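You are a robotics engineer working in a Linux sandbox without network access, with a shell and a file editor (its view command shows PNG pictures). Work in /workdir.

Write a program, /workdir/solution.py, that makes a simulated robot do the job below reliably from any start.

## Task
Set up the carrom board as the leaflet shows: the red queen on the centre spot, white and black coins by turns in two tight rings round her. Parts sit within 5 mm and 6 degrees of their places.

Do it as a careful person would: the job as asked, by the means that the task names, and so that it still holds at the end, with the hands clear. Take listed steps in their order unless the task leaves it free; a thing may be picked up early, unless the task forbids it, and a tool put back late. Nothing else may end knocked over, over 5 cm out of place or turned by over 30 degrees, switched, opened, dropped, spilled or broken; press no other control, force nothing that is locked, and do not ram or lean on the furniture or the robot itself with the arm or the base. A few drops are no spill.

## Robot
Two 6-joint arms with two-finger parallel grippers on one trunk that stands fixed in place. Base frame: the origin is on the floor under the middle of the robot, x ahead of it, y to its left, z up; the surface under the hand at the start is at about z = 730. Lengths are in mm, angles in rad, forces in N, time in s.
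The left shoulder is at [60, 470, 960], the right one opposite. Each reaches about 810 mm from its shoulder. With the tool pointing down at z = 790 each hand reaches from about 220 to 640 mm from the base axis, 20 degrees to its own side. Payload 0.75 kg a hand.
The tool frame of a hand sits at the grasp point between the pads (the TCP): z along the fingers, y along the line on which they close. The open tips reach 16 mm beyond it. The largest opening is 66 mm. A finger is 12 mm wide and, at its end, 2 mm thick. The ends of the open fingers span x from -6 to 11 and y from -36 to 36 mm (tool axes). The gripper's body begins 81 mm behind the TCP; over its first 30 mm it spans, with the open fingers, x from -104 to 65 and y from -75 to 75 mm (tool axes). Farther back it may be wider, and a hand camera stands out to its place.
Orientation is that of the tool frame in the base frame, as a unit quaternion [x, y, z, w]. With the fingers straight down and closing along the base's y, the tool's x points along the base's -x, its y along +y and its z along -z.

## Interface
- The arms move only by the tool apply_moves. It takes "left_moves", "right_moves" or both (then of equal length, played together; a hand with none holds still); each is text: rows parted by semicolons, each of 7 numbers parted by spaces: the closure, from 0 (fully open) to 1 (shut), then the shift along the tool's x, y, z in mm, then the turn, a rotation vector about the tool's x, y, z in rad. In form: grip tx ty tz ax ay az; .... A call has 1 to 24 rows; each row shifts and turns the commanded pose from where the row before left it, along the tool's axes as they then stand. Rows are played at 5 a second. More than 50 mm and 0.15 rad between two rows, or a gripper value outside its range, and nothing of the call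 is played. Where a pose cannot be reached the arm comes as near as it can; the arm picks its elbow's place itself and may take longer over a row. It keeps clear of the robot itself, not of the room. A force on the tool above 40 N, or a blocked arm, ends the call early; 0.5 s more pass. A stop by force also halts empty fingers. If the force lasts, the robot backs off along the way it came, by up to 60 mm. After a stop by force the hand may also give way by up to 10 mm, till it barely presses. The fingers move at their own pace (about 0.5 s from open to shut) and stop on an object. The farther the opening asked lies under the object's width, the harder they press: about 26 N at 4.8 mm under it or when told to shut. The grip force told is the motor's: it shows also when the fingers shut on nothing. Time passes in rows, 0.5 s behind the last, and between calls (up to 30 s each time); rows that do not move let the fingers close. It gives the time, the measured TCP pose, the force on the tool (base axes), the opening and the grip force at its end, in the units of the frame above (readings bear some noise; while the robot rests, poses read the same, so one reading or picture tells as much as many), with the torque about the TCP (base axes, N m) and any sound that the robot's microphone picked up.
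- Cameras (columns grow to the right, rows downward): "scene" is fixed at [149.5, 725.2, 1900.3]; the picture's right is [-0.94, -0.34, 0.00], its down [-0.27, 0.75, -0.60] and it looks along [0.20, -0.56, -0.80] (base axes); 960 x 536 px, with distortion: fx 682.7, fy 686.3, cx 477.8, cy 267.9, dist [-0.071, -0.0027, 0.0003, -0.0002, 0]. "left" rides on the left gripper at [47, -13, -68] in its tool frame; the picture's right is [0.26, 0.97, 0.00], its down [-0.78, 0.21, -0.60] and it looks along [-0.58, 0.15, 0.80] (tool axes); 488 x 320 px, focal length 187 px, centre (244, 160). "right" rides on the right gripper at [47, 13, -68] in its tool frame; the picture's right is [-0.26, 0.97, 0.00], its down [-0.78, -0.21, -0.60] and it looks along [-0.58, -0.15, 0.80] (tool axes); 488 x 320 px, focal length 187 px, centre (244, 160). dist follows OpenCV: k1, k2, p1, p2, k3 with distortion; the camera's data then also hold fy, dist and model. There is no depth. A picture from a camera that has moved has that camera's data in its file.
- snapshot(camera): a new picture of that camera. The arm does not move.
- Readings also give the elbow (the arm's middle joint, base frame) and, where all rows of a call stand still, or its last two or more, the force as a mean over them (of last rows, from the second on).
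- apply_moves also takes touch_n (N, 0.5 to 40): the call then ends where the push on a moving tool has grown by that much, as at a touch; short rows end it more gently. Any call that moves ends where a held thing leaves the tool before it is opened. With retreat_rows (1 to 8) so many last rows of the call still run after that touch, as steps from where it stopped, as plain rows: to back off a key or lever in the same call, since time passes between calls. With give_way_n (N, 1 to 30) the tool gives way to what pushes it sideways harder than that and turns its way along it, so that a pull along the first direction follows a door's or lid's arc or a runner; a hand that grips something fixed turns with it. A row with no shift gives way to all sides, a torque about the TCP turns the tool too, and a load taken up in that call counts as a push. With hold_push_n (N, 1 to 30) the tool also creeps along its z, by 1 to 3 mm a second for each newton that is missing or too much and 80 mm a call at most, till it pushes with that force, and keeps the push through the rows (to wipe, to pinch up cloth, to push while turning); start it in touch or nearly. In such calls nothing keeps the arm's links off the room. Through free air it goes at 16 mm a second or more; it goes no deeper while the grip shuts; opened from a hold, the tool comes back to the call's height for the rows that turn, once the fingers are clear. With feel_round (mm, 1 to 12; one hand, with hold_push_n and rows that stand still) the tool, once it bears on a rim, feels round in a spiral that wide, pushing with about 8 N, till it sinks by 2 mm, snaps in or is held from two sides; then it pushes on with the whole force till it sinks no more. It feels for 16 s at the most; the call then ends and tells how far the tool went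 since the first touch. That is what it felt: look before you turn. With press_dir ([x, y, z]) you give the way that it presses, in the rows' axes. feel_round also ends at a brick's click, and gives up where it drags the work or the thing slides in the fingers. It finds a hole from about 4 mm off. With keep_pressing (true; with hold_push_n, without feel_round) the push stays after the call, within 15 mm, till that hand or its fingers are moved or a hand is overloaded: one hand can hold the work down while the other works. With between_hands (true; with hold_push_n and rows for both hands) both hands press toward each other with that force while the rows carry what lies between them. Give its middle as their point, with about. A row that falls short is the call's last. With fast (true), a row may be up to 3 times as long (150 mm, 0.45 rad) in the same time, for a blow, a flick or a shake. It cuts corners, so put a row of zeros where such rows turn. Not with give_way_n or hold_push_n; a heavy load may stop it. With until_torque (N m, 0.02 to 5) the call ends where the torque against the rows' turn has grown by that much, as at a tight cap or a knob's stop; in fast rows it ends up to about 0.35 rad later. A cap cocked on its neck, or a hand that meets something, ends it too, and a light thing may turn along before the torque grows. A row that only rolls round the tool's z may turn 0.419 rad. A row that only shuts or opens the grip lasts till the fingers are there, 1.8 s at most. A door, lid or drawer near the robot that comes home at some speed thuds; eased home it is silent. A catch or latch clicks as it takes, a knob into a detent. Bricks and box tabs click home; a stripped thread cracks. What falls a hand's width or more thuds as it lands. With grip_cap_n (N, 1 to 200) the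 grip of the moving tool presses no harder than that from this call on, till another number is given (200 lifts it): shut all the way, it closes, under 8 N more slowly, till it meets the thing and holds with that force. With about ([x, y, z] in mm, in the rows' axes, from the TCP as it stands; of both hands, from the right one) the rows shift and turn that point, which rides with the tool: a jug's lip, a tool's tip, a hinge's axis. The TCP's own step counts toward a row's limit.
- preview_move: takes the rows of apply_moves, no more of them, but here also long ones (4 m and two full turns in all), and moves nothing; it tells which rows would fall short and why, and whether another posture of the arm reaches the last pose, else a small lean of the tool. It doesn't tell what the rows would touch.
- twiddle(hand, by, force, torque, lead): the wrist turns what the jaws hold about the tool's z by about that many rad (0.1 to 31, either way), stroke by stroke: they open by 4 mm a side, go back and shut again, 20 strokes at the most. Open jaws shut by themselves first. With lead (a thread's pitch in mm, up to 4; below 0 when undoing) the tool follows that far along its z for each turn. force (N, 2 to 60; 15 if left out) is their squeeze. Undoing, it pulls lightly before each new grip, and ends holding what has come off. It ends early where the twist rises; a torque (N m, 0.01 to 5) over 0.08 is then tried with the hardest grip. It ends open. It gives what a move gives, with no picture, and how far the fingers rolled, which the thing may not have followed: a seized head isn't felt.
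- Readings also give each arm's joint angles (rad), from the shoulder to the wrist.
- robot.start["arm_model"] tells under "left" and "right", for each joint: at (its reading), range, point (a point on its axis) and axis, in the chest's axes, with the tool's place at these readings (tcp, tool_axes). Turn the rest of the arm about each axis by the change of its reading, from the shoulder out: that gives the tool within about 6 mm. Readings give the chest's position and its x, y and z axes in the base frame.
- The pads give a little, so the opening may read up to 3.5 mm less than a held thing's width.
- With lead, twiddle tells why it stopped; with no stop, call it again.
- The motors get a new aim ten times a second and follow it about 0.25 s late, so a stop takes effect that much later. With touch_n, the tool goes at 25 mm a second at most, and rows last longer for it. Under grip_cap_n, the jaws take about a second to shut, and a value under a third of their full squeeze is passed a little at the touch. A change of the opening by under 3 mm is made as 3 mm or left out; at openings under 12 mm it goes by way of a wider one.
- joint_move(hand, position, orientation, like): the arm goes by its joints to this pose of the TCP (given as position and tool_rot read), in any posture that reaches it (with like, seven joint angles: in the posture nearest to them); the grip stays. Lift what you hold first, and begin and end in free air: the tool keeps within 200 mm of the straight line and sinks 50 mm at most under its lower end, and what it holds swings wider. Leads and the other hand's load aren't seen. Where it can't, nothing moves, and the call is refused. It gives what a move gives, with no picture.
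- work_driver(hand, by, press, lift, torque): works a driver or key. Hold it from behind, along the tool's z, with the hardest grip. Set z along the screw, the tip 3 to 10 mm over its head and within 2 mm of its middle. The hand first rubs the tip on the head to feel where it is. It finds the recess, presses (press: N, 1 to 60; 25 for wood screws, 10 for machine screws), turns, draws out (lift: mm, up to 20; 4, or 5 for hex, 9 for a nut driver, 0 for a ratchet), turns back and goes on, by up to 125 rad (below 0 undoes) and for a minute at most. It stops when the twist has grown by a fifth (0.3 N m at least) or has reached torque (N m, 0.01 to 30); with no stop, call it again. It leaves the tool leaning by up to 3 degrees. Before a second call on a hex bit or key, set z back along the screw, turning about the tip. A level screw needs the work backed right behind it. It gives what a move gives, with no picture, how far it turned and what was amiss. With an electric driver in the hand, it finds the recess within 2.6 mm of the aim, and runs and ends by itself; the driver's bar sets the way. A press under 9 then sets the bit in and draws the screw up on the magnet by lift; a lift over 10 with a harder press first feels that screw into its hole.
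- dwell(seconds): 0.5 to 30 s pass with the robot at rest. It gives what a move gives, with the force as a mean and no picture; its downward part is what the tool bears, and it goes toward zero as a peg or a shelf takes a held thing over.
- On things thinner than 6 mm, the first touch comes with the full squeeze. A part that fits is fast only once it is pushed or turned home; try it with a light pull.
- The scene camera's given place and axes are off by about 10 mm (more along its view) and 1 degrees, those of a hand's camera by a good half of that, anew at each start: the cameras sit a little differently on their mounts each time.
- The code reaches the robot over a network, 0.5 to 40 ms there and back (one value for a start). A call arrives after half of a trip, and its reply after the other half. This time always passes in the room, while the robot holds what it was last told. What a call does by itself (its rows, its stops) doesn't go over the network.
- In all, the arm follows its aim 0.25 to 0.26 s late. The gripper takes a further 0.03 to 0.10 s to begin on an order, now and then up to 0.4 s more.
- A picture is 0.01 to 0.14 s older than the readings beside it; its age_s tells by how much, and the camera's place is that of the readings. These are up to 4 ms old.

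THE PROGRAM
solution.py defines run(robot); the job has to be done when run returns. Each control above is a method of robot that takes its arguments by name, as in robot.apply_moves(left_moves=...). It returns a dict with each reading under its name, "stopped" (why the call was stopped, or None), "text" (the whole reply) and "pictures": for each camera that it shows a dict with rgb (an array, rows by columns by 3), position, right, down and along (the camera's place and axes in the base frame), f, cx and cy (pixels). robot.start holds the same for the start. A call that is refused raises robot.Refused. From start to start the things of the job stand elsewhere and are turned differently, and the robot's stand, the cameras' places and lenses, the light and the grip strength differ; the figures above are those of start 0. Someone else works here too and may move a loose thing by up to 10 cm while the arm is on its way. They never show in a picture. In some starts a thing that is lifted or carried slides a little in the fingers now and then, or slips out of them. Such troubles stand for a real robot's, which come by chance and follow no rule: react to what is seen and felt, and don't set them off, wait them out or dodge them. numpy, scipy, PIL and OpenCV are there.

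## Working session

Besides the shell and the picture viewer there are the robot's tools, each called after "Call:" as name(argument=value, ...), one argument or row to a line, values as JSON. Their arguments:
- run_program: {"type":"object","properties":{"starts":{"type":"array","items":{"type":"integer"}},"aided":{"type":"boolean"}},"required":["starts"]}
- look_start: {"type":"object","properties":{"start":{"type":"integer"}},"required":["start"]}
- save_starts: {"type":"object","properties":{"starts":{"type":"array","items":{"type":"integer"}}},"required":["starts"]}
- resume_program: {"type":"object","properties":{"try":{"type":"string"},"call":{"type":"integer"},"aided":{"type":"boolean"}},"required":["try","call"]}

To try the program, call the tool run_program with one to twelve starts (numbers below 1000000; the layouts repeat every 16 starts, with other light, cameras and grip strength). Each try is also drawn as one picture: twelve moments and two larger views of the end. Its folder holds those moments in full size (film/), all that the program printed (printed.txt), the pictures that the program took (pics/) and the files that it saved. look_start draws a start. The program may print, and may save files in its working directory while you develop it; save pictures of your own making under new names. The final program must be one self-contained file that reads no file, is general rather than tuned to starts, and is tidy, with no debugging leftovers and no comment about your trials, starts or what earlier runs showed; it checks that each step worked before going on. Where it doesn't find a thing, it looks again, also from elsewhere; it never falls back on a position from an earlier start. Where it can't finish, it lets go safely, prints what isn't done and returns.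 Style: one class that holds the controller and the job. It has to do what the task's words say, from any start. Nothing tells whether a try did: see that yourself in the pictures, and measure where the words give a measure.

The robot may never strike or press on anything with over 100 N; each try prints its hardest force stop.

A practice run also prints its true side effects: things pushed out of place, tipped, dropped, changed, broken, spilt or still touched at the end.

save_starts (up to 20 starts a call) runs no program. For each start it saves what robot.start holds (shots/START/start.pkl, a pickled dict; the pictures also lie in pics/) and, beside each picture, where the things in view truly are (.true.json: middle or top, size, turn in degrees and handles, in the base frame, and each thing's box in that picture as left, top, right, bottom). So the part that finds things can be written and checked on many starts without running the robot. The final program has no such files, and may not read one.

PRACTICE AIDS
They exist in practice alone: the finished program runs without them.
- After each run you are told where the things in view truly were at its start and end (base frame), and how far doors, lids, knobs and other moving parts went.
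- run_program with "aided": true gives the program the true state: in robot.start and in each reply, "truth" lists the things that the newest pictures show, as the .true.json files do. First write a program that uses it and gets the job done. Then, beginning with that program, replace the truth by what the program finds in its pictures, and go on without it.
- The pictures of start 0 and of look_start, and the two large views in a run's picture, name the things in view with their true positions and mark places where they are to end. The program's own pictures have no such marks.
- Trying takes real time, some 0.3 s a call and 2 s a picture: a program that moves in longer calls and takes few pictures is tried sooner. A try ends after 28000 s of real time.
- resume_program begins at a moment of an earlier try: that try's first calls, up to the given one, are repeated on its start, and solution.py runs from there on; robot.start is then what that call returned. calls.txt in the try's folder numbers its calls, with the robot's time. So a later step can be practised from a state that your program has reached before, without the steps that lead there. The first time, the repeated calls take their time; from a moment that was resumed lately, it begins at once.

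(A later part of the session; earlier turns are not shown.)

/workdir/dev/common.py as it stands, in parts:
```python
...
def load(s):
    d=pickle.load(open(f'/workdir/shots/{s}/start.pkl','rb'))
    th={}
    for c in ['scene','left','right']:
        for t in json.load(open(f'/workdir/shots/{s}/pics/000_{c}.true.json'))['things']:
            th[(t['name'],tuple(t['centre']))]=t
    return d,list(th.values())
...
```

View /workdir/tmp/a.png

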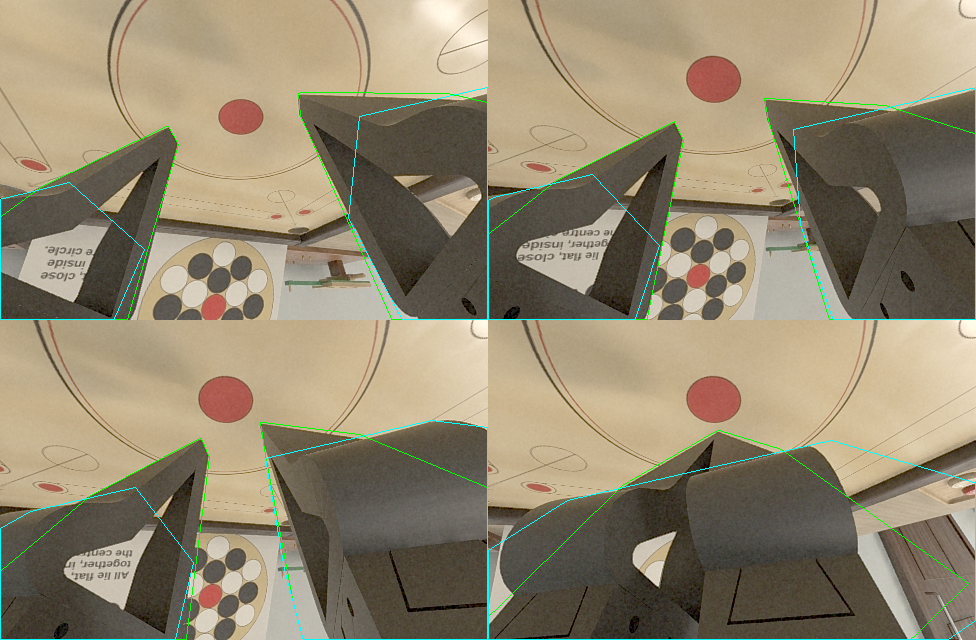

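```bash
cd /workdir; ls; ls dev runs; cat dev/base.py; cat dev/common.py
```

```text
dev
pics
runs
shots
solution.py
start0
tmp
dev:
base.py
common.py
e2.py
e3.py
e4.py
loc.py
sheet.py
t1.py
t10.py
t11.py
t2.py
t3.py
t4.py
t5.py
t6.py
t7.py
t8.py
t9.py

runs:
002_start1
003_start1
004_start1
005_start1
005_start6
006_start1
006_start9
import numpy as np, pickle, time, cv2
from scipy.spatial.transform import Rotation as Rot
np.set_printoptions(precision=2,suppress=True,linewidth=180)
IDX=[0,1,3,4,5,6]
SH={'left':np.array([60.,470,960]),'right':np.array([60.,-470,960])}
def orient(az,tilt,roll=0.):
    return (Rot.from_euler('z',az)*Rot.from_euler('y',np.pi-tilt)*Rot.from_euler('z',roll)).as_matrix()
def pose(p,R):
    T=np.eye(4);T[:3,:3]=R;T[:3,3]=p;return T
def rv(R): return Rot.from_matrix(R).as_rotvec()
def fk(m,q,jac=False):
    T=np.eye(4);ax=[];pt=[]
    for k,j in enumerate(IDX):
        a=np.array(m['axis'][j]);a=a/np.linalg.norm(a);p=np.array(m['point'][j])+[0,0,960]
        ax.append(T[:3,:3]@a);pt.append(T[:3,:3]@p+T[:3,3])
        R=cv2.Rodrigues(a*(q[k]-m['at'][j]))[0]
        T=T@pose(p-R@p,R)
    u,s,vt=np.linalg.svd(np.array(m['tool_axes']).T)
    T=T@pose(np.array(m['tcp'])+[0,0,960],u@vt)
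    if not jac: return T
    ax=np.array(ax)
    return T,np.r_[np.cross(ax,T[:3,3]-np.array(pt)).T,ax.T]
def ik(m,T,q):
    q=np.array(q,float)
    for i in range(100):
        F,J=fk(m,q,True)
        e=np.r_[T[:3,3]-F[:3,3],200*rv(T[:3,:3]@F[:3,:3].T)];J[3:]*=200
        if np.abs(e).max()<1e-3: break
        d=np.linalg.solve(J.T@J+4*np.eye(6),J.T@e);q+=d*min(1,0.3/np.abs(d).max())
    return q
class C:
    def __init__(s,robot):
        s.r=robot; s.last=robot.start; s.log=[]; s.m=robot.start['arm_model']
        s.cmd={h:s.meas(h) for h in SH}
        s.grip={h:0. for h in SH}
        s.verbose=False
    def meas(s,h):
        return pose(s.last[h+'_position'],Rot.from_quat(s.last[h+'_tool_rot']).as_matrix())
    def q(s,h): return np.array(s.last[h+'_joint angles'])[IDX]
    def jm(s,h,T,q=None):
        kw={}
        if q is not None: kw['like']=[float(x) for x in np.insert(q,2,0)]
        s.last=s.r.joint_move(hand=h,position=T[:3,3].tolist(),orientation=Rot.from_matrix(T[:3,:3]).as_quat().tolist(),**kw)
        s.cmd[h]=T.copy()
    def go(s,h,T,width=None,step=30,rest=0,**kw):
        p0,R0=s.cmd[h][:3,3],s.cmd[h][:3,:3];p,R=T[:3,3],T[:3,:3]
        if width is not None: s.grip[h]=1-width/66
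        w=rv(R0.T@R)
        n=int(max(1,np.ceil(np.linalg.norm(p-p0)/step),np.ceil(np.linalg.norm(w)/0.14)))
        rows=[];Rc=R0
        for i in range(n):
            d=Rc.T@(p-p0)/n
            rows.append('%.4f %.3f %.3f %.3f %.6f %.6f %.6f'%(s.grip[h],*d,*(w/n)))
            Rc=Rc@Rot.from_rotvec(w/n).as_matrix()
        rows+=['%.4f 0 0 0 0 0 0'%s.grip[h]]*rest
        for k in range(0,len(rows),24):
            s.last=s.r.apply_moves(**{h+'_moves':';'.join(rows[k:k+24])},**kw)
        s.cmd[h]=T.copy()
        M=s.meas(h)
        if s.verbose or s.last['stopped']: print(h,'cmd',p.round(1),'meas',M[:3,3],'rot',np.degrees(rv(M[:3,:3]@R.T)).round(2),'F',s.last[h+'_contact_force'],'w',s.last[h+'_grip_width'],s.last[h+'_grip_force'],s.last['stopped'],'clk',s.last['clock'])
    def snap(s,cam,tag='',**kw):
        r=s.r.snapshot(camera=cam)
        last={k:v for k,v in s.last.items() if k not in('pictures','truth')}
        s.log.append(dict(tag=tag,cam=cam,pic=r['pictures'][cam],truth=r.get('truth'),last=last,cmd=dict(s.cmd),**kw))
        return r
    def save(s):
        pickle.dump((s.m,s.log),open('log.pkl','wb'))
import pickle, json, numpy as np, cv2
from scipy.spatial.transform import Rotation as Rot
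from scipy.optimize import least_squares
np.set_printoptions(precision=2,suppress=True,linewidth=180)
def load(s):
    d=pickle.load(open(f'/workdir/shots/{s}/start.pkl','rb'))
    th={}
    for c in ['scene','left','right']:
        for t in json.load(open(f'/workdir/shots/{s}/pics/000_{c}.true.json'))['things']:
            th[(t['name'],tuple(t['centre']))]=t
    return d,list(th.values())
def camR(p):
    M=np.array([p['right'],p['down'],p['along']],float)
    u,s,vt=np.linalg.svd(M); return u@vt
def proj(p,R,t,X):
    Y=(np.asarray(X,float)-t)@R.T
    x=Y[...,0]/Y[...,2];y=Y[...,1]/Y[...,2]
    if 'dist' in p:
        k1,k2,p1,p2,k3=p['dist'];r2=x*x+y*y;g=1+k1*r2+k2*r2*r2+k3*r2**3
        x,y=x*g+2*p1*x*y+p2*(r2+2*x*x),y*g+p1*(r2+2*y*y)+2*p2*x*y
    return np.stack([p['f']*x+p['cx'],p.get('fy',p['f'])*y+p['cy']],-1)
def rectify(p,R,t,c,z,half,res):
    g=np.arange(-half,half+1e-6,res)
    X=np.stack(list(np.meshgrid(c[0]-g,c[1]-g,indexing='ij'))+[np.full((len(g),len(g)),z)],-1)
    uv=proj(p,R,t,X).astype(np.float32)
    return cv2.remap(p['rgb'],uv[...,0],uv[...,1],cv2.INTER_CUBIC)
```

```bash
cd /workdir; cat dev/loc.py; cat dev/t8.py; cat dev/sheet.py; cat dev/t9.py; cat dev/e3.py 2>/dev/null | head -120
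```

```text
from common import *
from scipy.ndimage import map_coordinates
def pose(p,R):
    T=np.eye(4);T[:3,:3]=R;T[:3,3]=p;return T
def rv(R): return cv2.Rodrigues(np.ascontiguousarray(R))[0].ravel()
def campose(p): return pose(p['position'],camR(p).T)
def prj(p,T,X): return proj(p,T[:3,:3].T,T[:3,3],X)
def marks():
    P=[];D=[];K=[];G=[]
    def arc(c,r,kind,n,g):
        a=(np.arange(n)+.5)*2*np.pi/n;u=np.c_[np.cos(a),np.sin(a)]
        P.append(c+r*u);D.append(np.c_[-u[:,1],u[:,0]]);K.append(np.full(n,kind));G.append(np.full(n,g))
    def seg(a,b,n,g):
        a=np.array(a,float);b=np.array(b,float);t=((np.arange(n)+.5)/n)[:,None]
        P.append(a+t*(b-a));D.append(np.tile((b-a)/np.linalg.norm(b-a),(n,1)));K.append(np.zeros(n,int));G.append(np.full(n,g))
    arc(np.zeros(2),81.35,0,180,0);arc(np.zeros(2),77.0,1,120,1);arc(np.zeros(2),15.5,2,40,2)
    for k in range(4):
        R=np.linalg.matrix_power(np.array([[0,-1],[1,0]]),k)
        seg(R@[142,-108],R@[142,108],44,3);seg(R@[166,-108],R@[166,108],44,4)
        seg(R@[110,110],R@[162,162],16,5);arc(R@[93.9,93.9],16.65,0,24,6)
        for s in(1,-1): arc(R@[154,124*s],8.5,2,14,7)
    P=np.vstack(P);D=np.vstack(D)
    return np.c_[P,np.zeros(len(P))],np.c_[D,np.zeros(len(P))],np.concatenate(K),np.concatenate(G)
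MP,MD,MK,MG=marks()
def maps(p):
    im=cv2.GaussianBlur(p['rgb'].astype(np.float32),(0,0),0.7)+4
    cl=cv2.morphologyEx(im,cv2.MORPH_CLOSE,np.ones((7,7),np.uint8))
    d=1-im/cl
    wood=(cl[...,0]>55)&(cl[...,1]>0.6*cl[...,0])
    wood=cv2.erode(wood.astype(np.uint8),np.ones((3,3),np.uint8))
    red=(im[...,0]-im[...,1])/(im[...,0]+im[...,1])
    return [d[...,0]*wood,np.maximum(d[...,1]-d[...,0],0)*wood*1.5,red,im]
def samp(a,uv):
    return cv2.remap(a,uv[...,0].astype(np.float32),uv[...,1].astype(np.float32),cv2.INTER_LINEAR)
def match(p,M,T,W):
    h,w=p['rgb'].shape[:2]
    uv=prj(p,T,MP);z=(MP-T[:3,3])@T[:3,2]
    ok=(z>20)&(uv[:,0]>3)&(uv[:,0]<w-4)&(uv[:,1]>3)&(uv[:,1]<h-4)
    i=np.flatnonzero(ok);uv=uv[i]
    t=prj(p,T,MP[i]+0.5*MD[i])-uv;t/=np.linalg.norm(t,axis=1)[:,None]
    n=np.c_[t[:,1],-t[:,0]]
    out=prj(p,T,MP[i]+0.5*np.c_[MD[i,1],-MD[i,0],0*i])-uv
    n*=np.sign((n*out).sum(1))[:,None]
    s=np.arange(-W-1,W+1.01,0.5)
    q=uv[:,None]+s[None,:,None]*n[:,None]
    f=lambda a,q:sum(samp(a,q+k*t[:,None]) for k in(-1,0,1))/3
    edge=f(M[2],q-n[:,None])-f(M[2],q+n[:,None])
    edge*=(f(M[2],q-2.5*n[:,None])>0.33)&(f(M[3][...,1],q+3*n[:,None])>45)
    v=np.choose(MK[i][:,None],[f(M[0],q),f(M[1],q),edge])
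    k=np.argmax((v*np.exp(-.5*(s/(W*1.2))**2))[:,1:-1],1)+1;r=np.arange(len(i))
    for _ in range(2):
        k=np.clip(k+(v[r,k+1]>v[r,k])*1-(v[r,k-1]>v[r,k])*1,1,len(s)-2)
    a,b,c=v[r,k-1],v[r,k],v[r,k+1]
    good=(b>=a)&(b>=c)&(b>0.07)
    d=s[k]+0.25*(a-c)/np.minimum(a-2*b+c,-1e-6)
    return i[good],(uv+d[:,None]*n)[good],n[good],len(i)
def move(T,x):
    return pose(T[:3,3]+x[3:],cv2.Rodrigues(x[:3])[0]@T[:3,:3])
def locate(p,T0,sr=0.05,st=8,Ws=(12,8,5,3,2,2),T=None):
    M=maps(p);x=np.zeros(6)
    if T is not None: x=np.r_[rv(T[:3,:3]@T0[:3,:3].T),T[:3,3]-T0[:3,3]]
    sig=np.r_[[sr]*3,[st]*3]
    for W in Ws:
        i,u,n,tot=match(p,M,move(T0,x),W)
        f=lambda x:((prj(p,move(T0,x),MP[i])-u)*n).sum(1)
        for it in range(4):
            e=f(x);J=np.stack([(f(x+d)-e)/d.max() for d in np.diag([1e-4]*3+[1e-2]*3)],1)
            sc=max(0.35,W/4/(1+it*.5))
            w=1/(1+(e/sc)**2)**2/(2*sc)**2
            H=J.T@(w[:,None]*J)+np.diag(1/sig**2)
            x=x-np.linalg.solve(H,J.T@(w*e)+x/sig**2)
    e=f(x)
    return move(T0,x),dict(x=x,i=i,u=u,n=n,e=e,H=H,inl=int((np.abs(e)<0.7).sum()),tot=tot)
def draw(p,T,info,k=2):
    im=cv2.resize(p['rgb'],None,fx=k,fy=k,interpolation=cv2.INTER_CUBIC)
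    for u,e in zip(info['u'],info['e']):
        cv2.circle(im,tuple(((u+.5)*k-.5).round().astype(int)),1,(0,255,0) if abs(e)<0.7 else (0,0,255),-1)
    return im
from loc import *
import loc,base
def corner(p,near,sg):
    x0,y0=int(near[0])-45,int(near[1])-40
    g=p['rgb'][y0:y0+90,x0:x0+90,0].astype(np.float32)
    a=cv2.resize(cv2.GaussianBlur(g,(0,0),0.6),None,fx=4,fy=4,interpolation=cv2.INTER_CUBIC)
    lo,hi=np.percentile(a,[5,75])
    m=cv2.morphologyEx((a<lo+0.45*(hi-lo)).astype(np.uint8),cv2.MORPH_OPEN,cv2.getStructuringElement(cv2.MORPH_ELLIPSE,(11,11)))
    n,lab=cv2.connectedComponents(m)
    side=lab[:,0] if sg>0 else lab[:,-1]
    k=np.bincount(side[side>0]).argmax()
    c=max(cv2.findContours((lab==k).astype(np.uint8),cv2.RETR_EXTERNAL,cv2.CHAIN_APPROX_NONE)[0],key=len)[:,0].astype(float)
    i=np.argmax(c@[0.6*sg,-0.8]);c=np.roll(c,-i,0)
    A=[];b=[]
    for s in(c[12:48],c[-48:-12]):
        mu=s.mean(0);nn=np.linalg.svd(s-mu)[2][1];A.append(nn);b.append(nn@mu)
    u=np.linalg.solve(A,b)
    return (u+.5)/4-.5+[x0,y0]
def Cn(h):
    s=1 if h=='right' else -1
    M=np.array([[-0.26*s,0.97,0],[-0.78,-0.21*s,-0.6],[-0.577,-0.152*s,0.803]]);u,_,vt=np.linalg.svd(M)
    return pose([47,12.5*s,-67.2],(u@vt).T)
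if __name__=='__main__':
  for run in('005_start6','005_start1'):
    m,L=pickle.load(open(f'../runs/{run}/log.pkl','rb'))
    for h in('left','right'):
        obs=[]
        Cs=[np.linalg.inv(pose(l['last'][h+'_position'],Rot.from_quat(l['last'][h+'_tool_rot']).as_matrix()))@campose(l['pic']) for l in L if l['cam']==h]
        C=pose(np.mean([c[:3,3] for c in Cs],0),Rot.from_matrix([c[:3,:3] for c in Cs]).mean().as_matrix())
        for l in L:
            if l['cam']==h and l['tag'].startswith('cal'):
                w=l['last'][h+'_grip_width'];p=l['pic']
                for sg in(1,-1):
                    obs.append((w,sg,corner(p,prj(p,C,[5,-sg*w/2,16]),sg)))
        f=lambda x:np.concatenate([prj(p,move(C,np.r_[0,0,x[4],x[:3]]),[5,-sg*(w/2+x[3]),16])-u for w,sg,u in obs])
        s=least_squares(f,np.zeros(5));print(run,h,C[:3,3],C[:3,:3].T.round(3).ravel()*100,'\n  ',s.x[:4],np.degrees(s.x[4]),s.fun,[o[0] for o in obs])
        C2=move(C,np.r_[0,0,s.x[4],s.x[:3]])
  rows=pickle.load(open('../tmp/touch.pkl','rb'))
  A=[];b=[]
  for tilt in(5,15,25,33,40):
    R=[r for r in rows if r[0]==f'touch{tilt}']
    z=np.array([r[2][2,3] for r in R]);k=np.flatnonzero(z<z[-1]+0.9)[0]+1
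    T=R[k][2]@np.linalg.inv(C2)
    print(tilt,'true tilt',np.degrees(np.arccos(-T[2,2])).round(1),'y slope',np.degrees(np.arcsin(T[2,1])).round(1),'TCP z',T[2,3].round(2),'corners',[(T@[x,y,16,1])[2].round(2) for x in(-5,5) for y in(-15,15)])
    A.append([T[2,0],T[2,2],1]);b.append(-T[2,3]+abs(T[2,1])*15)
  A=np.array(A);x=np.linalg.lstsq(A,b)[0];print(x,A@x-b);x=np.linalg.lstsq(A[:,:2],b)[0];print(x,A[:,:2]@x-b)
  # marks
  data=[]
  for run,b in(('004_start1',[538,-97,742]),('005_start1',[538,-97,742]),('005_start6',[590,-82,742])):
    m,L=pickle.load(open(f'../runs/{run}/log.pkl','rb'))
    for l in L[:3] if run[2]=='4' else [l for l in L if l['tag'] in('relay860','cal66')]:
        if l['cam']=='scene': continue
        p=l['pic'];T0=np.linalg.inv(pose(b,np.eye(3)))@campose(p)
        T,info=locate(p,T0,Ws=(20,16,12,8,5,3,2,2));print(run,l['cam'],l['tag'],np.degrees(info['x'][:3]),info['x'][3:],info['inl'],info['tot'])
        if info['inl']>150: data.append((p,T,info))
  N=np.c_[MD[:,1],-MD[:,0],0*MD[:,0]]
  def pts(g):
    P=MP+N*np.r_[g[:5],0,g[5],g[6]][MG][:,None]*np.where(np.isin(MG,(3,4)),1,1)[:,None]
    P=P+(MG==6)[:,None]*np.sign(MP)*g[7]
    big=np.abs(MP[:,0])>np.abs(MP[:,1])
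    P=P+(MG==7)[:,None]*np.sign(MP)*np.where(big[:,None],[g[8],0,0],[0,g[8],0])
    return P
  def f(x):
    P=pts(x[:9]);return np.concatenate([((prj(p,move(T,x[9+6*k:15+6*k]),P[I['i']])-I['u'])*I['n']).sum(1) for k,(p,T,I) in enumerate(data)]+[x[8:9]*100])
  s=least_squares(f,np.zeros(9+6*len(data)),loss='cauchy',f_scale=0.25,x_scale=np.r_[np.ones(9),np.tile([.01]*3+[1]*3,len(data))]);print(s.x[:9],np.median(np.abs(s.fun)))
import sys,pickle,re,numpy as np,cv2
def sheet(ims,cols,out='/workdir/tmp/a.png'):
    ims=list(ims)
    while len(ims)%cols: ims.append(ims[0]*0)
    cv2.imwrite(out,np.vstack([np.hstack(ims[i:i+cols]) for i in range(0,len(ims),cols)])[...,::-1])
if __name__=='__main__':
    ims=[]
    for f in sys.argv[2:]:
        m,L=pickle.load(open(f'/workdir/runs/{f}/log.pkl','rb'))
        for l in L:
            if l['cam']!='scene' and re.fullmatch(sys.argv[1],l['tag']):
                im=l['pic']['rgb'].copy();cv2.putText(im,l['cam'][0]+' '+l['tag'],(5,312),0,0.6,(0,255,255),2);ims.append(im)
    sheet(ims,4)
from loc import *
import base
from sheet import sheet
data=[]
for run in('004_start1','005_start1'):
    m,L=pickle.load(open(f'../runs/{run}/log.pkl','rb'));m=m['right']
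    B=pose([538,-97,742],np.eye(3));Bi=np.linalg.inv(B);E=np.eye(4)
    for k,l in enumerate(L):
        if l['cam']!='right' or (run[2]=='4' and k>1 and k%12) or l['tag'] in('tray775','tray800'): continue
        if l['tag'].startswith('touch') and l['cmd']['right'][2,3]!=775: continue
        p=l['pic'];T0=Bi@campose(p)
        T,info=locate(p,T0,T=T0@E,Ws=(16,12,8,5,3,2,2))
        if info['inl']<100: print('few',l['tag'],info['inl']);continue
        E=np.linalg.inv(T0)@T
        q=np.array(l['last']['right_joint angles'])[base.IDX]
        Tr=pose(l['last']['right_position'],Rot.from_quat(l['last']['right_tool_rot']).as_matrix())
        data.append((l['tag'],q,B@T,campose(p),Tr))
Cs=[np.linalg.inv(base.fk(m,d[1]))@d[3] for d in data];print('C from q',np.mean([c[:3,3] for c in Cs],0),np.std([c[:3,3] for c in Cs],0))
Cs2=[np.linalg.inv(d[4])@d[3] for d in data];print('C from pose',np.mean([c[:3,3] for c in Cs2],0),np.std([c[:3,3] for c in Cs2],0))
C=pose(np.mean([c[:3,3] for c in Cs],0),Rot.from_matrix([c[:3,:3] for c in Cs]).mean().as_matrix())
for name,get in(('q',lambda d:d[1]),('pose',lambda d:base.ik(m,d[4],d[1])),('cam',lambda d:base.ik(m,d[3]@np.linalg.inv(C),d[1]))):
    Q=[get(d) for d in data]
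    def f(x):
        r=[]
        for q,d in zip(Q,data):
            T=base.fk(m,q+x[:6])@move(C,np.r_[x[6:9],np.array([-9.43,1.58,-3.77])+x[9:12]])
            r+=[T[:3,3]-d[2][:3,3]-[0,0,x[12]],200*rv(T[:3,:3]@d[2][:3,:3].T)]
        return np.concatenate(r+[x[:6]/0.05,x[6:9]/0.01,x[9:12]/1,x[12:]/5])
    s=least_squares(f,np.zeros(13));e=s.fun[:-13].reshape(-1,6)
    print(name,np.degrees(s.x[:9]),s.x[9:],'rms',np.sqrt((e**2).mean(0)))
for d,x in zip(data,e):
    if d[0][0]!='j':print(d[0],x)
ims=[]
for run,tag,cam,box in(('005_start1','tray775','left',(110,0)),('005_start1','tray775','right',(120,0)),('005_start6','tray775','left',(70,0)),('005_start6','tray775','right',(90,0))):
    m,L=pickle.load(open(f'../runs/{run}/log.pkl','rb'))
    p=[l for l in L if l['tag']==tag and l['cam']==cam][0]['pic']
    ims.append(cv2.resize(p['rgb'][0:150,box[0]:box[0]+210],None,fx=3,fy=3,interpolation=cv2.INTER_CUBIC))
sheet(ims,2)
def run(robot):
    c=C(robot);tr=robot.start['truth']
    b=np.array([t for t in tr if t['name']=='carrom board'][0]['centre'],float)
    trays={'left':np.mean([t['centre'] for t in tr if 'white' in t['name']],0),'right':np.mean([t['centre'] for t in tr if 'black' in t['name']],0)}
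    S={'left':-1,'right':1}
    def P(h,p,tilt,d=0.35):
        az=np.arctan2(p[1]-SH[h][1],p[0]-60)
        return pose(p,orient(az+S[h]*d,np.radians(tilt),np.pi))
    def qof(h,T): return ik(c.m[h],T,[0.3,0.3,1.5,0.2*S[h],1.0,2.6*S[h]])
    for h in SH:
        T=P(h,[420,-S[h]*400,950],15);q=qof(h,T);print(h,q)
        c.jm(h,T,q);c.snap(h,'park')
    c.snap('scene','park')
    for h in SH:
        for z in (900,850,800,775):
            c.go(h,P(h,[trays[h][0],trays[h][1],z],20),width=44);c.snap(h,f'tray{z}')
        c.go(h,P(h,[trays[h][0],trays[h][1],860],20))
        r=b+[-125,110,0]
        c.go(h,P(h,[r[0],r[1],860],22),width=66);c.snap(h,'relay860')
        c.go(h,P(h,[r[0],r[1],800],22),width=66);c.snap(h,'cal66')
        for w in (44,24):
            c.go(h,c.cmd[h],width=w,rest=1);c.snap(h,f'cal{w}')
        if h=='right' and robot.start['right_position'][0]<356:
            for tilt in (5,15,25,33,40):
                p=np.array([r[0],r[1]-60,810]);c.go(h,P(h,p,tilt),width=30);p[2]=780
                for k in range(22):
                    c.go(h,P(h,p,tilt));c.snap(h,f'touch{tilt}')
                    if k>1 and c.meas(h)[2,3]-p[2]>17: break
                    p[2]-=2.5
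                c.snap('scene',f'touch{tilt}')
                p[2]=810;c.go(h,P(h,p,tilt))
        c.go(h,P(h,[r[0],r[1],880],22),width=66)
        c.go(h,P(h,[420,-S[h]*400,950],15))
    c.save()
```

View /workdir/start0/pics/000_scene.png

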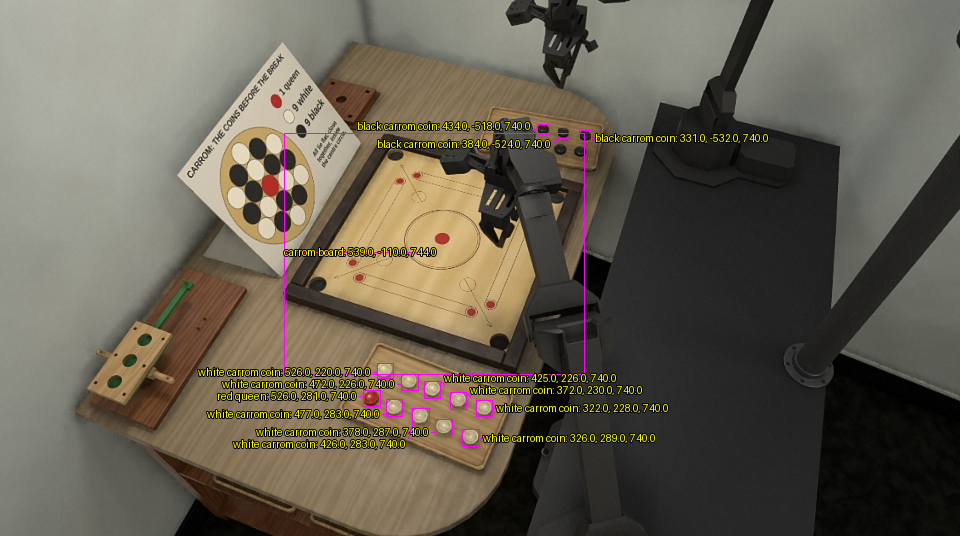

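```bash
cd /workdir/dev; python3 sheet.py 'park|tray.*|relay860|cal.*' 005_start6; cat ../shots/1/pics/000_scene.true.json | head -c 2500; python3 -c "
import pickle
d=pickle.load(open('/workdir/shots/1/start.pkl','rb'))
for k,v in d.items():
    if k not in('pictures','text'): print(k,v)
print(d['text'][:1500])
print({k:(v if k!='rgb' else v.shape) for k,v in d['pictures']['scene'].items()})
print({k:(v if k!='rgb' else v.shape) for k,v in d['pictures']['left'].items()})
"
```

```text
{"time_s": 0.0, "things": [{"name": "carrom board", "centre": [538.0, -97.0, 744.0], "size": [500.0, 500.0, 28.0], "yaw": -90.0, "tilt": 0, "foot_top_z": [730.0, 758.0], "box": [250, 187, 559, 380]}, {"name": "red queen", "centre": [538.0, 304.0, 740.0], "size": [30.0, 30.0, 8.0], "yaw": -8.0, "tilt": 0, "foot_top_z": [736.0, 744.0], "box": [366, 433, 387, 453]}, {"name": "white carrom coin", "centre": [330.0, 268.0, 740.0], "size": [30.0, 30.0, 8.0], "yaw": -8.0, "tilt": 0, "foot_top_z": [736.0, 744.0], "box": [516, 425, 538, 445]}, {"name": "white carrom coin", "centre": [381.0, 265.0, 740.0], "size": [30.0, 30.0, 8.0], "yaw": -8.0, "tilt": 0, "foot_top_z": [736.0, 744.0], "box": [481, 421, 502, 441]}, {"name": "white carrom coin", "centre": [433.0, 257.0, 740.0], "size": [30.0, 30.0, 8.0], "yaw": -8.0, "tilt": 0, "foot_top_z": [736.0, 744.0], "box": [445, 413, 466, 432]}, {"name": "white carrom coin", "centre": [480.0, 253.0, 740.0], "size": [30.0, 30.0, 8.0], "yaw": -8.0, "tilt": 0, "foot_top_z": [736.0, 744.0], "box": [414, 408, 435, 427]}, {"name": "white carrom coin", "centre": [533.0, 243.0, 740.0], "size": [30.0, 30.0, 8.0], "yaw": -8.0, "tilt": 0, "foot_top_z": [736.0, 744.0], "box": [379, 399, 400, 417]}, {"name": "white carrom coin", "centre": [339.0, 328.0, 740.0], "size": [30.0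, 30.0, 8.0], "yaw": -8.0, "tilt": 0, "foot_top_z": [736.0, 744.0], "box": [508, 463, 530, 484]}, {"name": "white carrom coin", "centre": [391.0, 322.0, 740.0], "size": [30.0, 30.0, 8.0], "yaw": -8.0, "tilt": 0, "foot_top_z": [736.0, 744.0], "box": [469, 454, 492, 476]}, {"name": "white carrom coin", "centre": [438.0, 314.0, 740.0], "size": [30.0, 30.0, 8.0], "yaw": -8.0, "tilt": 0, "foot_top_z": [736.0, 744.0], "box": [435, 446, 458, 467]}, {"name": "white carrom coin", "centre": [490.0, 310.0, 740.0], "size": [30.0, 30.0, 8.0], "yaw": -8.0, "tilt": 0, "foot_top_z": [736.0, 744.0], "box": [398, 440, 421, 461]}, {"name": "black carrom coin", "centre": [326.0, -494.0, 740.0], "size": [30.0, 30.0, 8.0], "yaw": -5.0, "tilt": 0, "foot_top_z": [736.0, 744.0], "box": [535, 171, 547, 179]}, {"name": "black carrom coin", "centre": [380.0, -496.0, 740.0], "size": [30.0, 30.0, 8.0], "yaw": -5.0, "tilt": 0, "foot_top_z": [736.0, 744.0], "box": [513, 169, 525, 177]}, {"name": "black carrom coin", "centre": [430.0, -499.0, 740.0], "size": [30.0, 30.0, 8.0], "yaw": -5.0, "tilt": 0, "foot_top_z": [736.0, 744.0], "box": [494, 168, 505, 176]}, {"name": "black carrom coin", "centre": [47stopped None
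clock 0.0
left_position [282.3, 65.1, 1050.0]
left_tool_rot [0.0, 1.0, 0.005, -0.004]
left_contact_force [0.0, 0.1, 0.0]
left_torque [-0.04, -0.05, 0.03]
left_grip_width 66.0
left_grip_force 0.0
left_joint angles [1.068, 0.38, 0.0, 1.08, 0.002, 1.696, 1.068]
left_elbow [140.0, 324.0, 1217.2]
right_position [355.6, -219.8, 1070.2]
right_tool_rot [-0.001, 1.0, -0.003, -0.005]
right_contact_force [0.2, -0.6, 0.1]
right_torque [0.02, 0.02, 0.01]
right_grip_width 66.0
right_grip_force 0.0
right_joint angles [0.702, 0.103, 0.0, 1.41, 0.003, 1.641, 0.698]
right_elbow [129.0, -412.0, 1251.9]
chest position [-0.1, -0.0, 960.1]
chest axes [[1.0, 0.0, 0.0], [0.0, 1.0, 0.0], [0.0, 0.0, 1.0]]
arm_model {'left': {'at': [1.06797, 0.37961, 0.0, 1.08053, 0.00244, 1.69559, 1.06762], 'range': [[-3.05433, 3.05433], [-1.81514, 1.22173], [0.0, 0.0], [0.03491, 3.10669], [-3.05433, 3.05433], [-1.8326, 2.19911], [-3.05433, 3.05433]], 'point': [[60.0, 470.0, -48.0], [60.0, 470.0, 0.0], [60.0, 470.0, 0.0], [140.2, 324.1, 256.6], [236.0, 149.9, 278.7], [283.9, 62.8, 289.7], [283.0, 64.0, 185.0]], 'axis': [[0.0, 0.0, -1.0], [0.8762, 0.4819, 0.0], [0.0, 0.0, 0.0], [0.8762, 0.4819, 0.0], [-0.4789, 0.8709, -0.1104], [0.8764, 0.4816, -0.0023], [0.0089, -0.0113, 0.9999]], 'slides': [False, False, False, False, False, False, False], 'tcp': [282.2, 65.1, 90.0], 'tool_axes': [[-1.0, -0.0001, 0.0081], [0.0, 0.9999, 0.0113], [-0.0081, 0.0113, -0.9999]]}, 'right': {'at': [0.70127, 0.10245, 0.0, 1.40988, 0.00279, 1.64096, 0.69866], 'range': [[-3.05433, 3.05433], [-1.81514, 1.22173], [0.0, 0.0], [0.03491, 3.10669], [-3.05433, 3.05433], [-1.8326, 2.19911], [-3.05433, 3.05433]], 'point': [[60.0, -470.0, -48.1], [60.0, -470.0, 0.0], [60.0, -470.0, 0.0], [128.7, -412.0, 292.3], [281.2, -283.2, 304.0], [357.5, -218.8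, 309.9], [356.4, -219.3, 205.1]], 'axis': [[0.0, 0.0, 1.0], [-0.6452, 0.764, 0.0], [0.0, 0.0, 0.0], [-0.6452, 0.764, 0.0], [0.7627, 0.6441, 0.0584], [-0.6453, 0.7639, 0.0028], [-0.0108, -0.0055, -0.9999]], 'slides': [False, False, False, False, False, False, False], 'tcp': [355.4, -219.9, 110.1], 'tool_axes': [[-0.9999, -0.002, 0.01], [-0.002, 1.0, -0.0054], [-0.01, -0.0054, -0.9999]]}}
clock: 0.0
left_position: [282.3, 65.1, 1050.0]
left_tool_rot: [0.0, 1.0, 0.005, -0.004]
left_contact_force: [0.0, 0.1, 0.0]
left_torque: [-0.04, -0.05, 0.03]
left_grip_width: 66.0
left_grip_force: 0.0
left_joint angles: [1.068, 0.38, 0.0, 1.08, 0.002, 1.696, 1.068]
left_elbow: [140.0, 324.0, 1217.2]
right_position: [355.6, -219.8, 1070.2]
right_tool_rot: [-0.001, 1.0, -0.003, -0.005]
right_contact_force: [0.2, -0.6, 0.1]
right_torque: [0.02, 0.02, 0.01]
right_grip_width: 66.0
right_grip_force: 0.0
right_joint angles: [0.702, 0.103, 0.0, 1.41, 0.003, 1.641, 0.698]
right_elbow: [129.0, -412.0, 1251.9]
chest position: [-0.1, -0.0, 960.1]
chest axes: [[1.0, 0.0, 0.0], [0.0, 1.0, 0.0], [0.0, 0.0, 1.0]]
{'position': array([ 346.9,  749.8, 1398.5]), 'right': array([-0.9937, -0.1121,  0.    ]), 'down': array([-0.069 ,  0.6117, -0.7881]), 'along': array([ 0.0883, -0.7831, -0.6155]), 'f': 559.5, 'cx': 477.8, 'cy': 267.9, 'fy': 562.5, 'dist': array([-0.071 , -0.0027,  0.0003, -0.0002,  0.    ]), 'model': 'radial', 'age_s': 0.022, 'rgb': (536, 960, 3)}
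{'position': array([ 235.1,   50.6, 1118.5]), 'right': array([-0.256 ,  0.9666,  0.0123]), 'down': array([0.78  , 0.199 , 0.5933]), 'along': array([ 0.571 ,  0.1615, -0.8049]), 'f': 187.3, 'cx': 244.0, 'cy': 160.0, 'age_s': 0.038, 'rgb': (320, 488, 3)}
```

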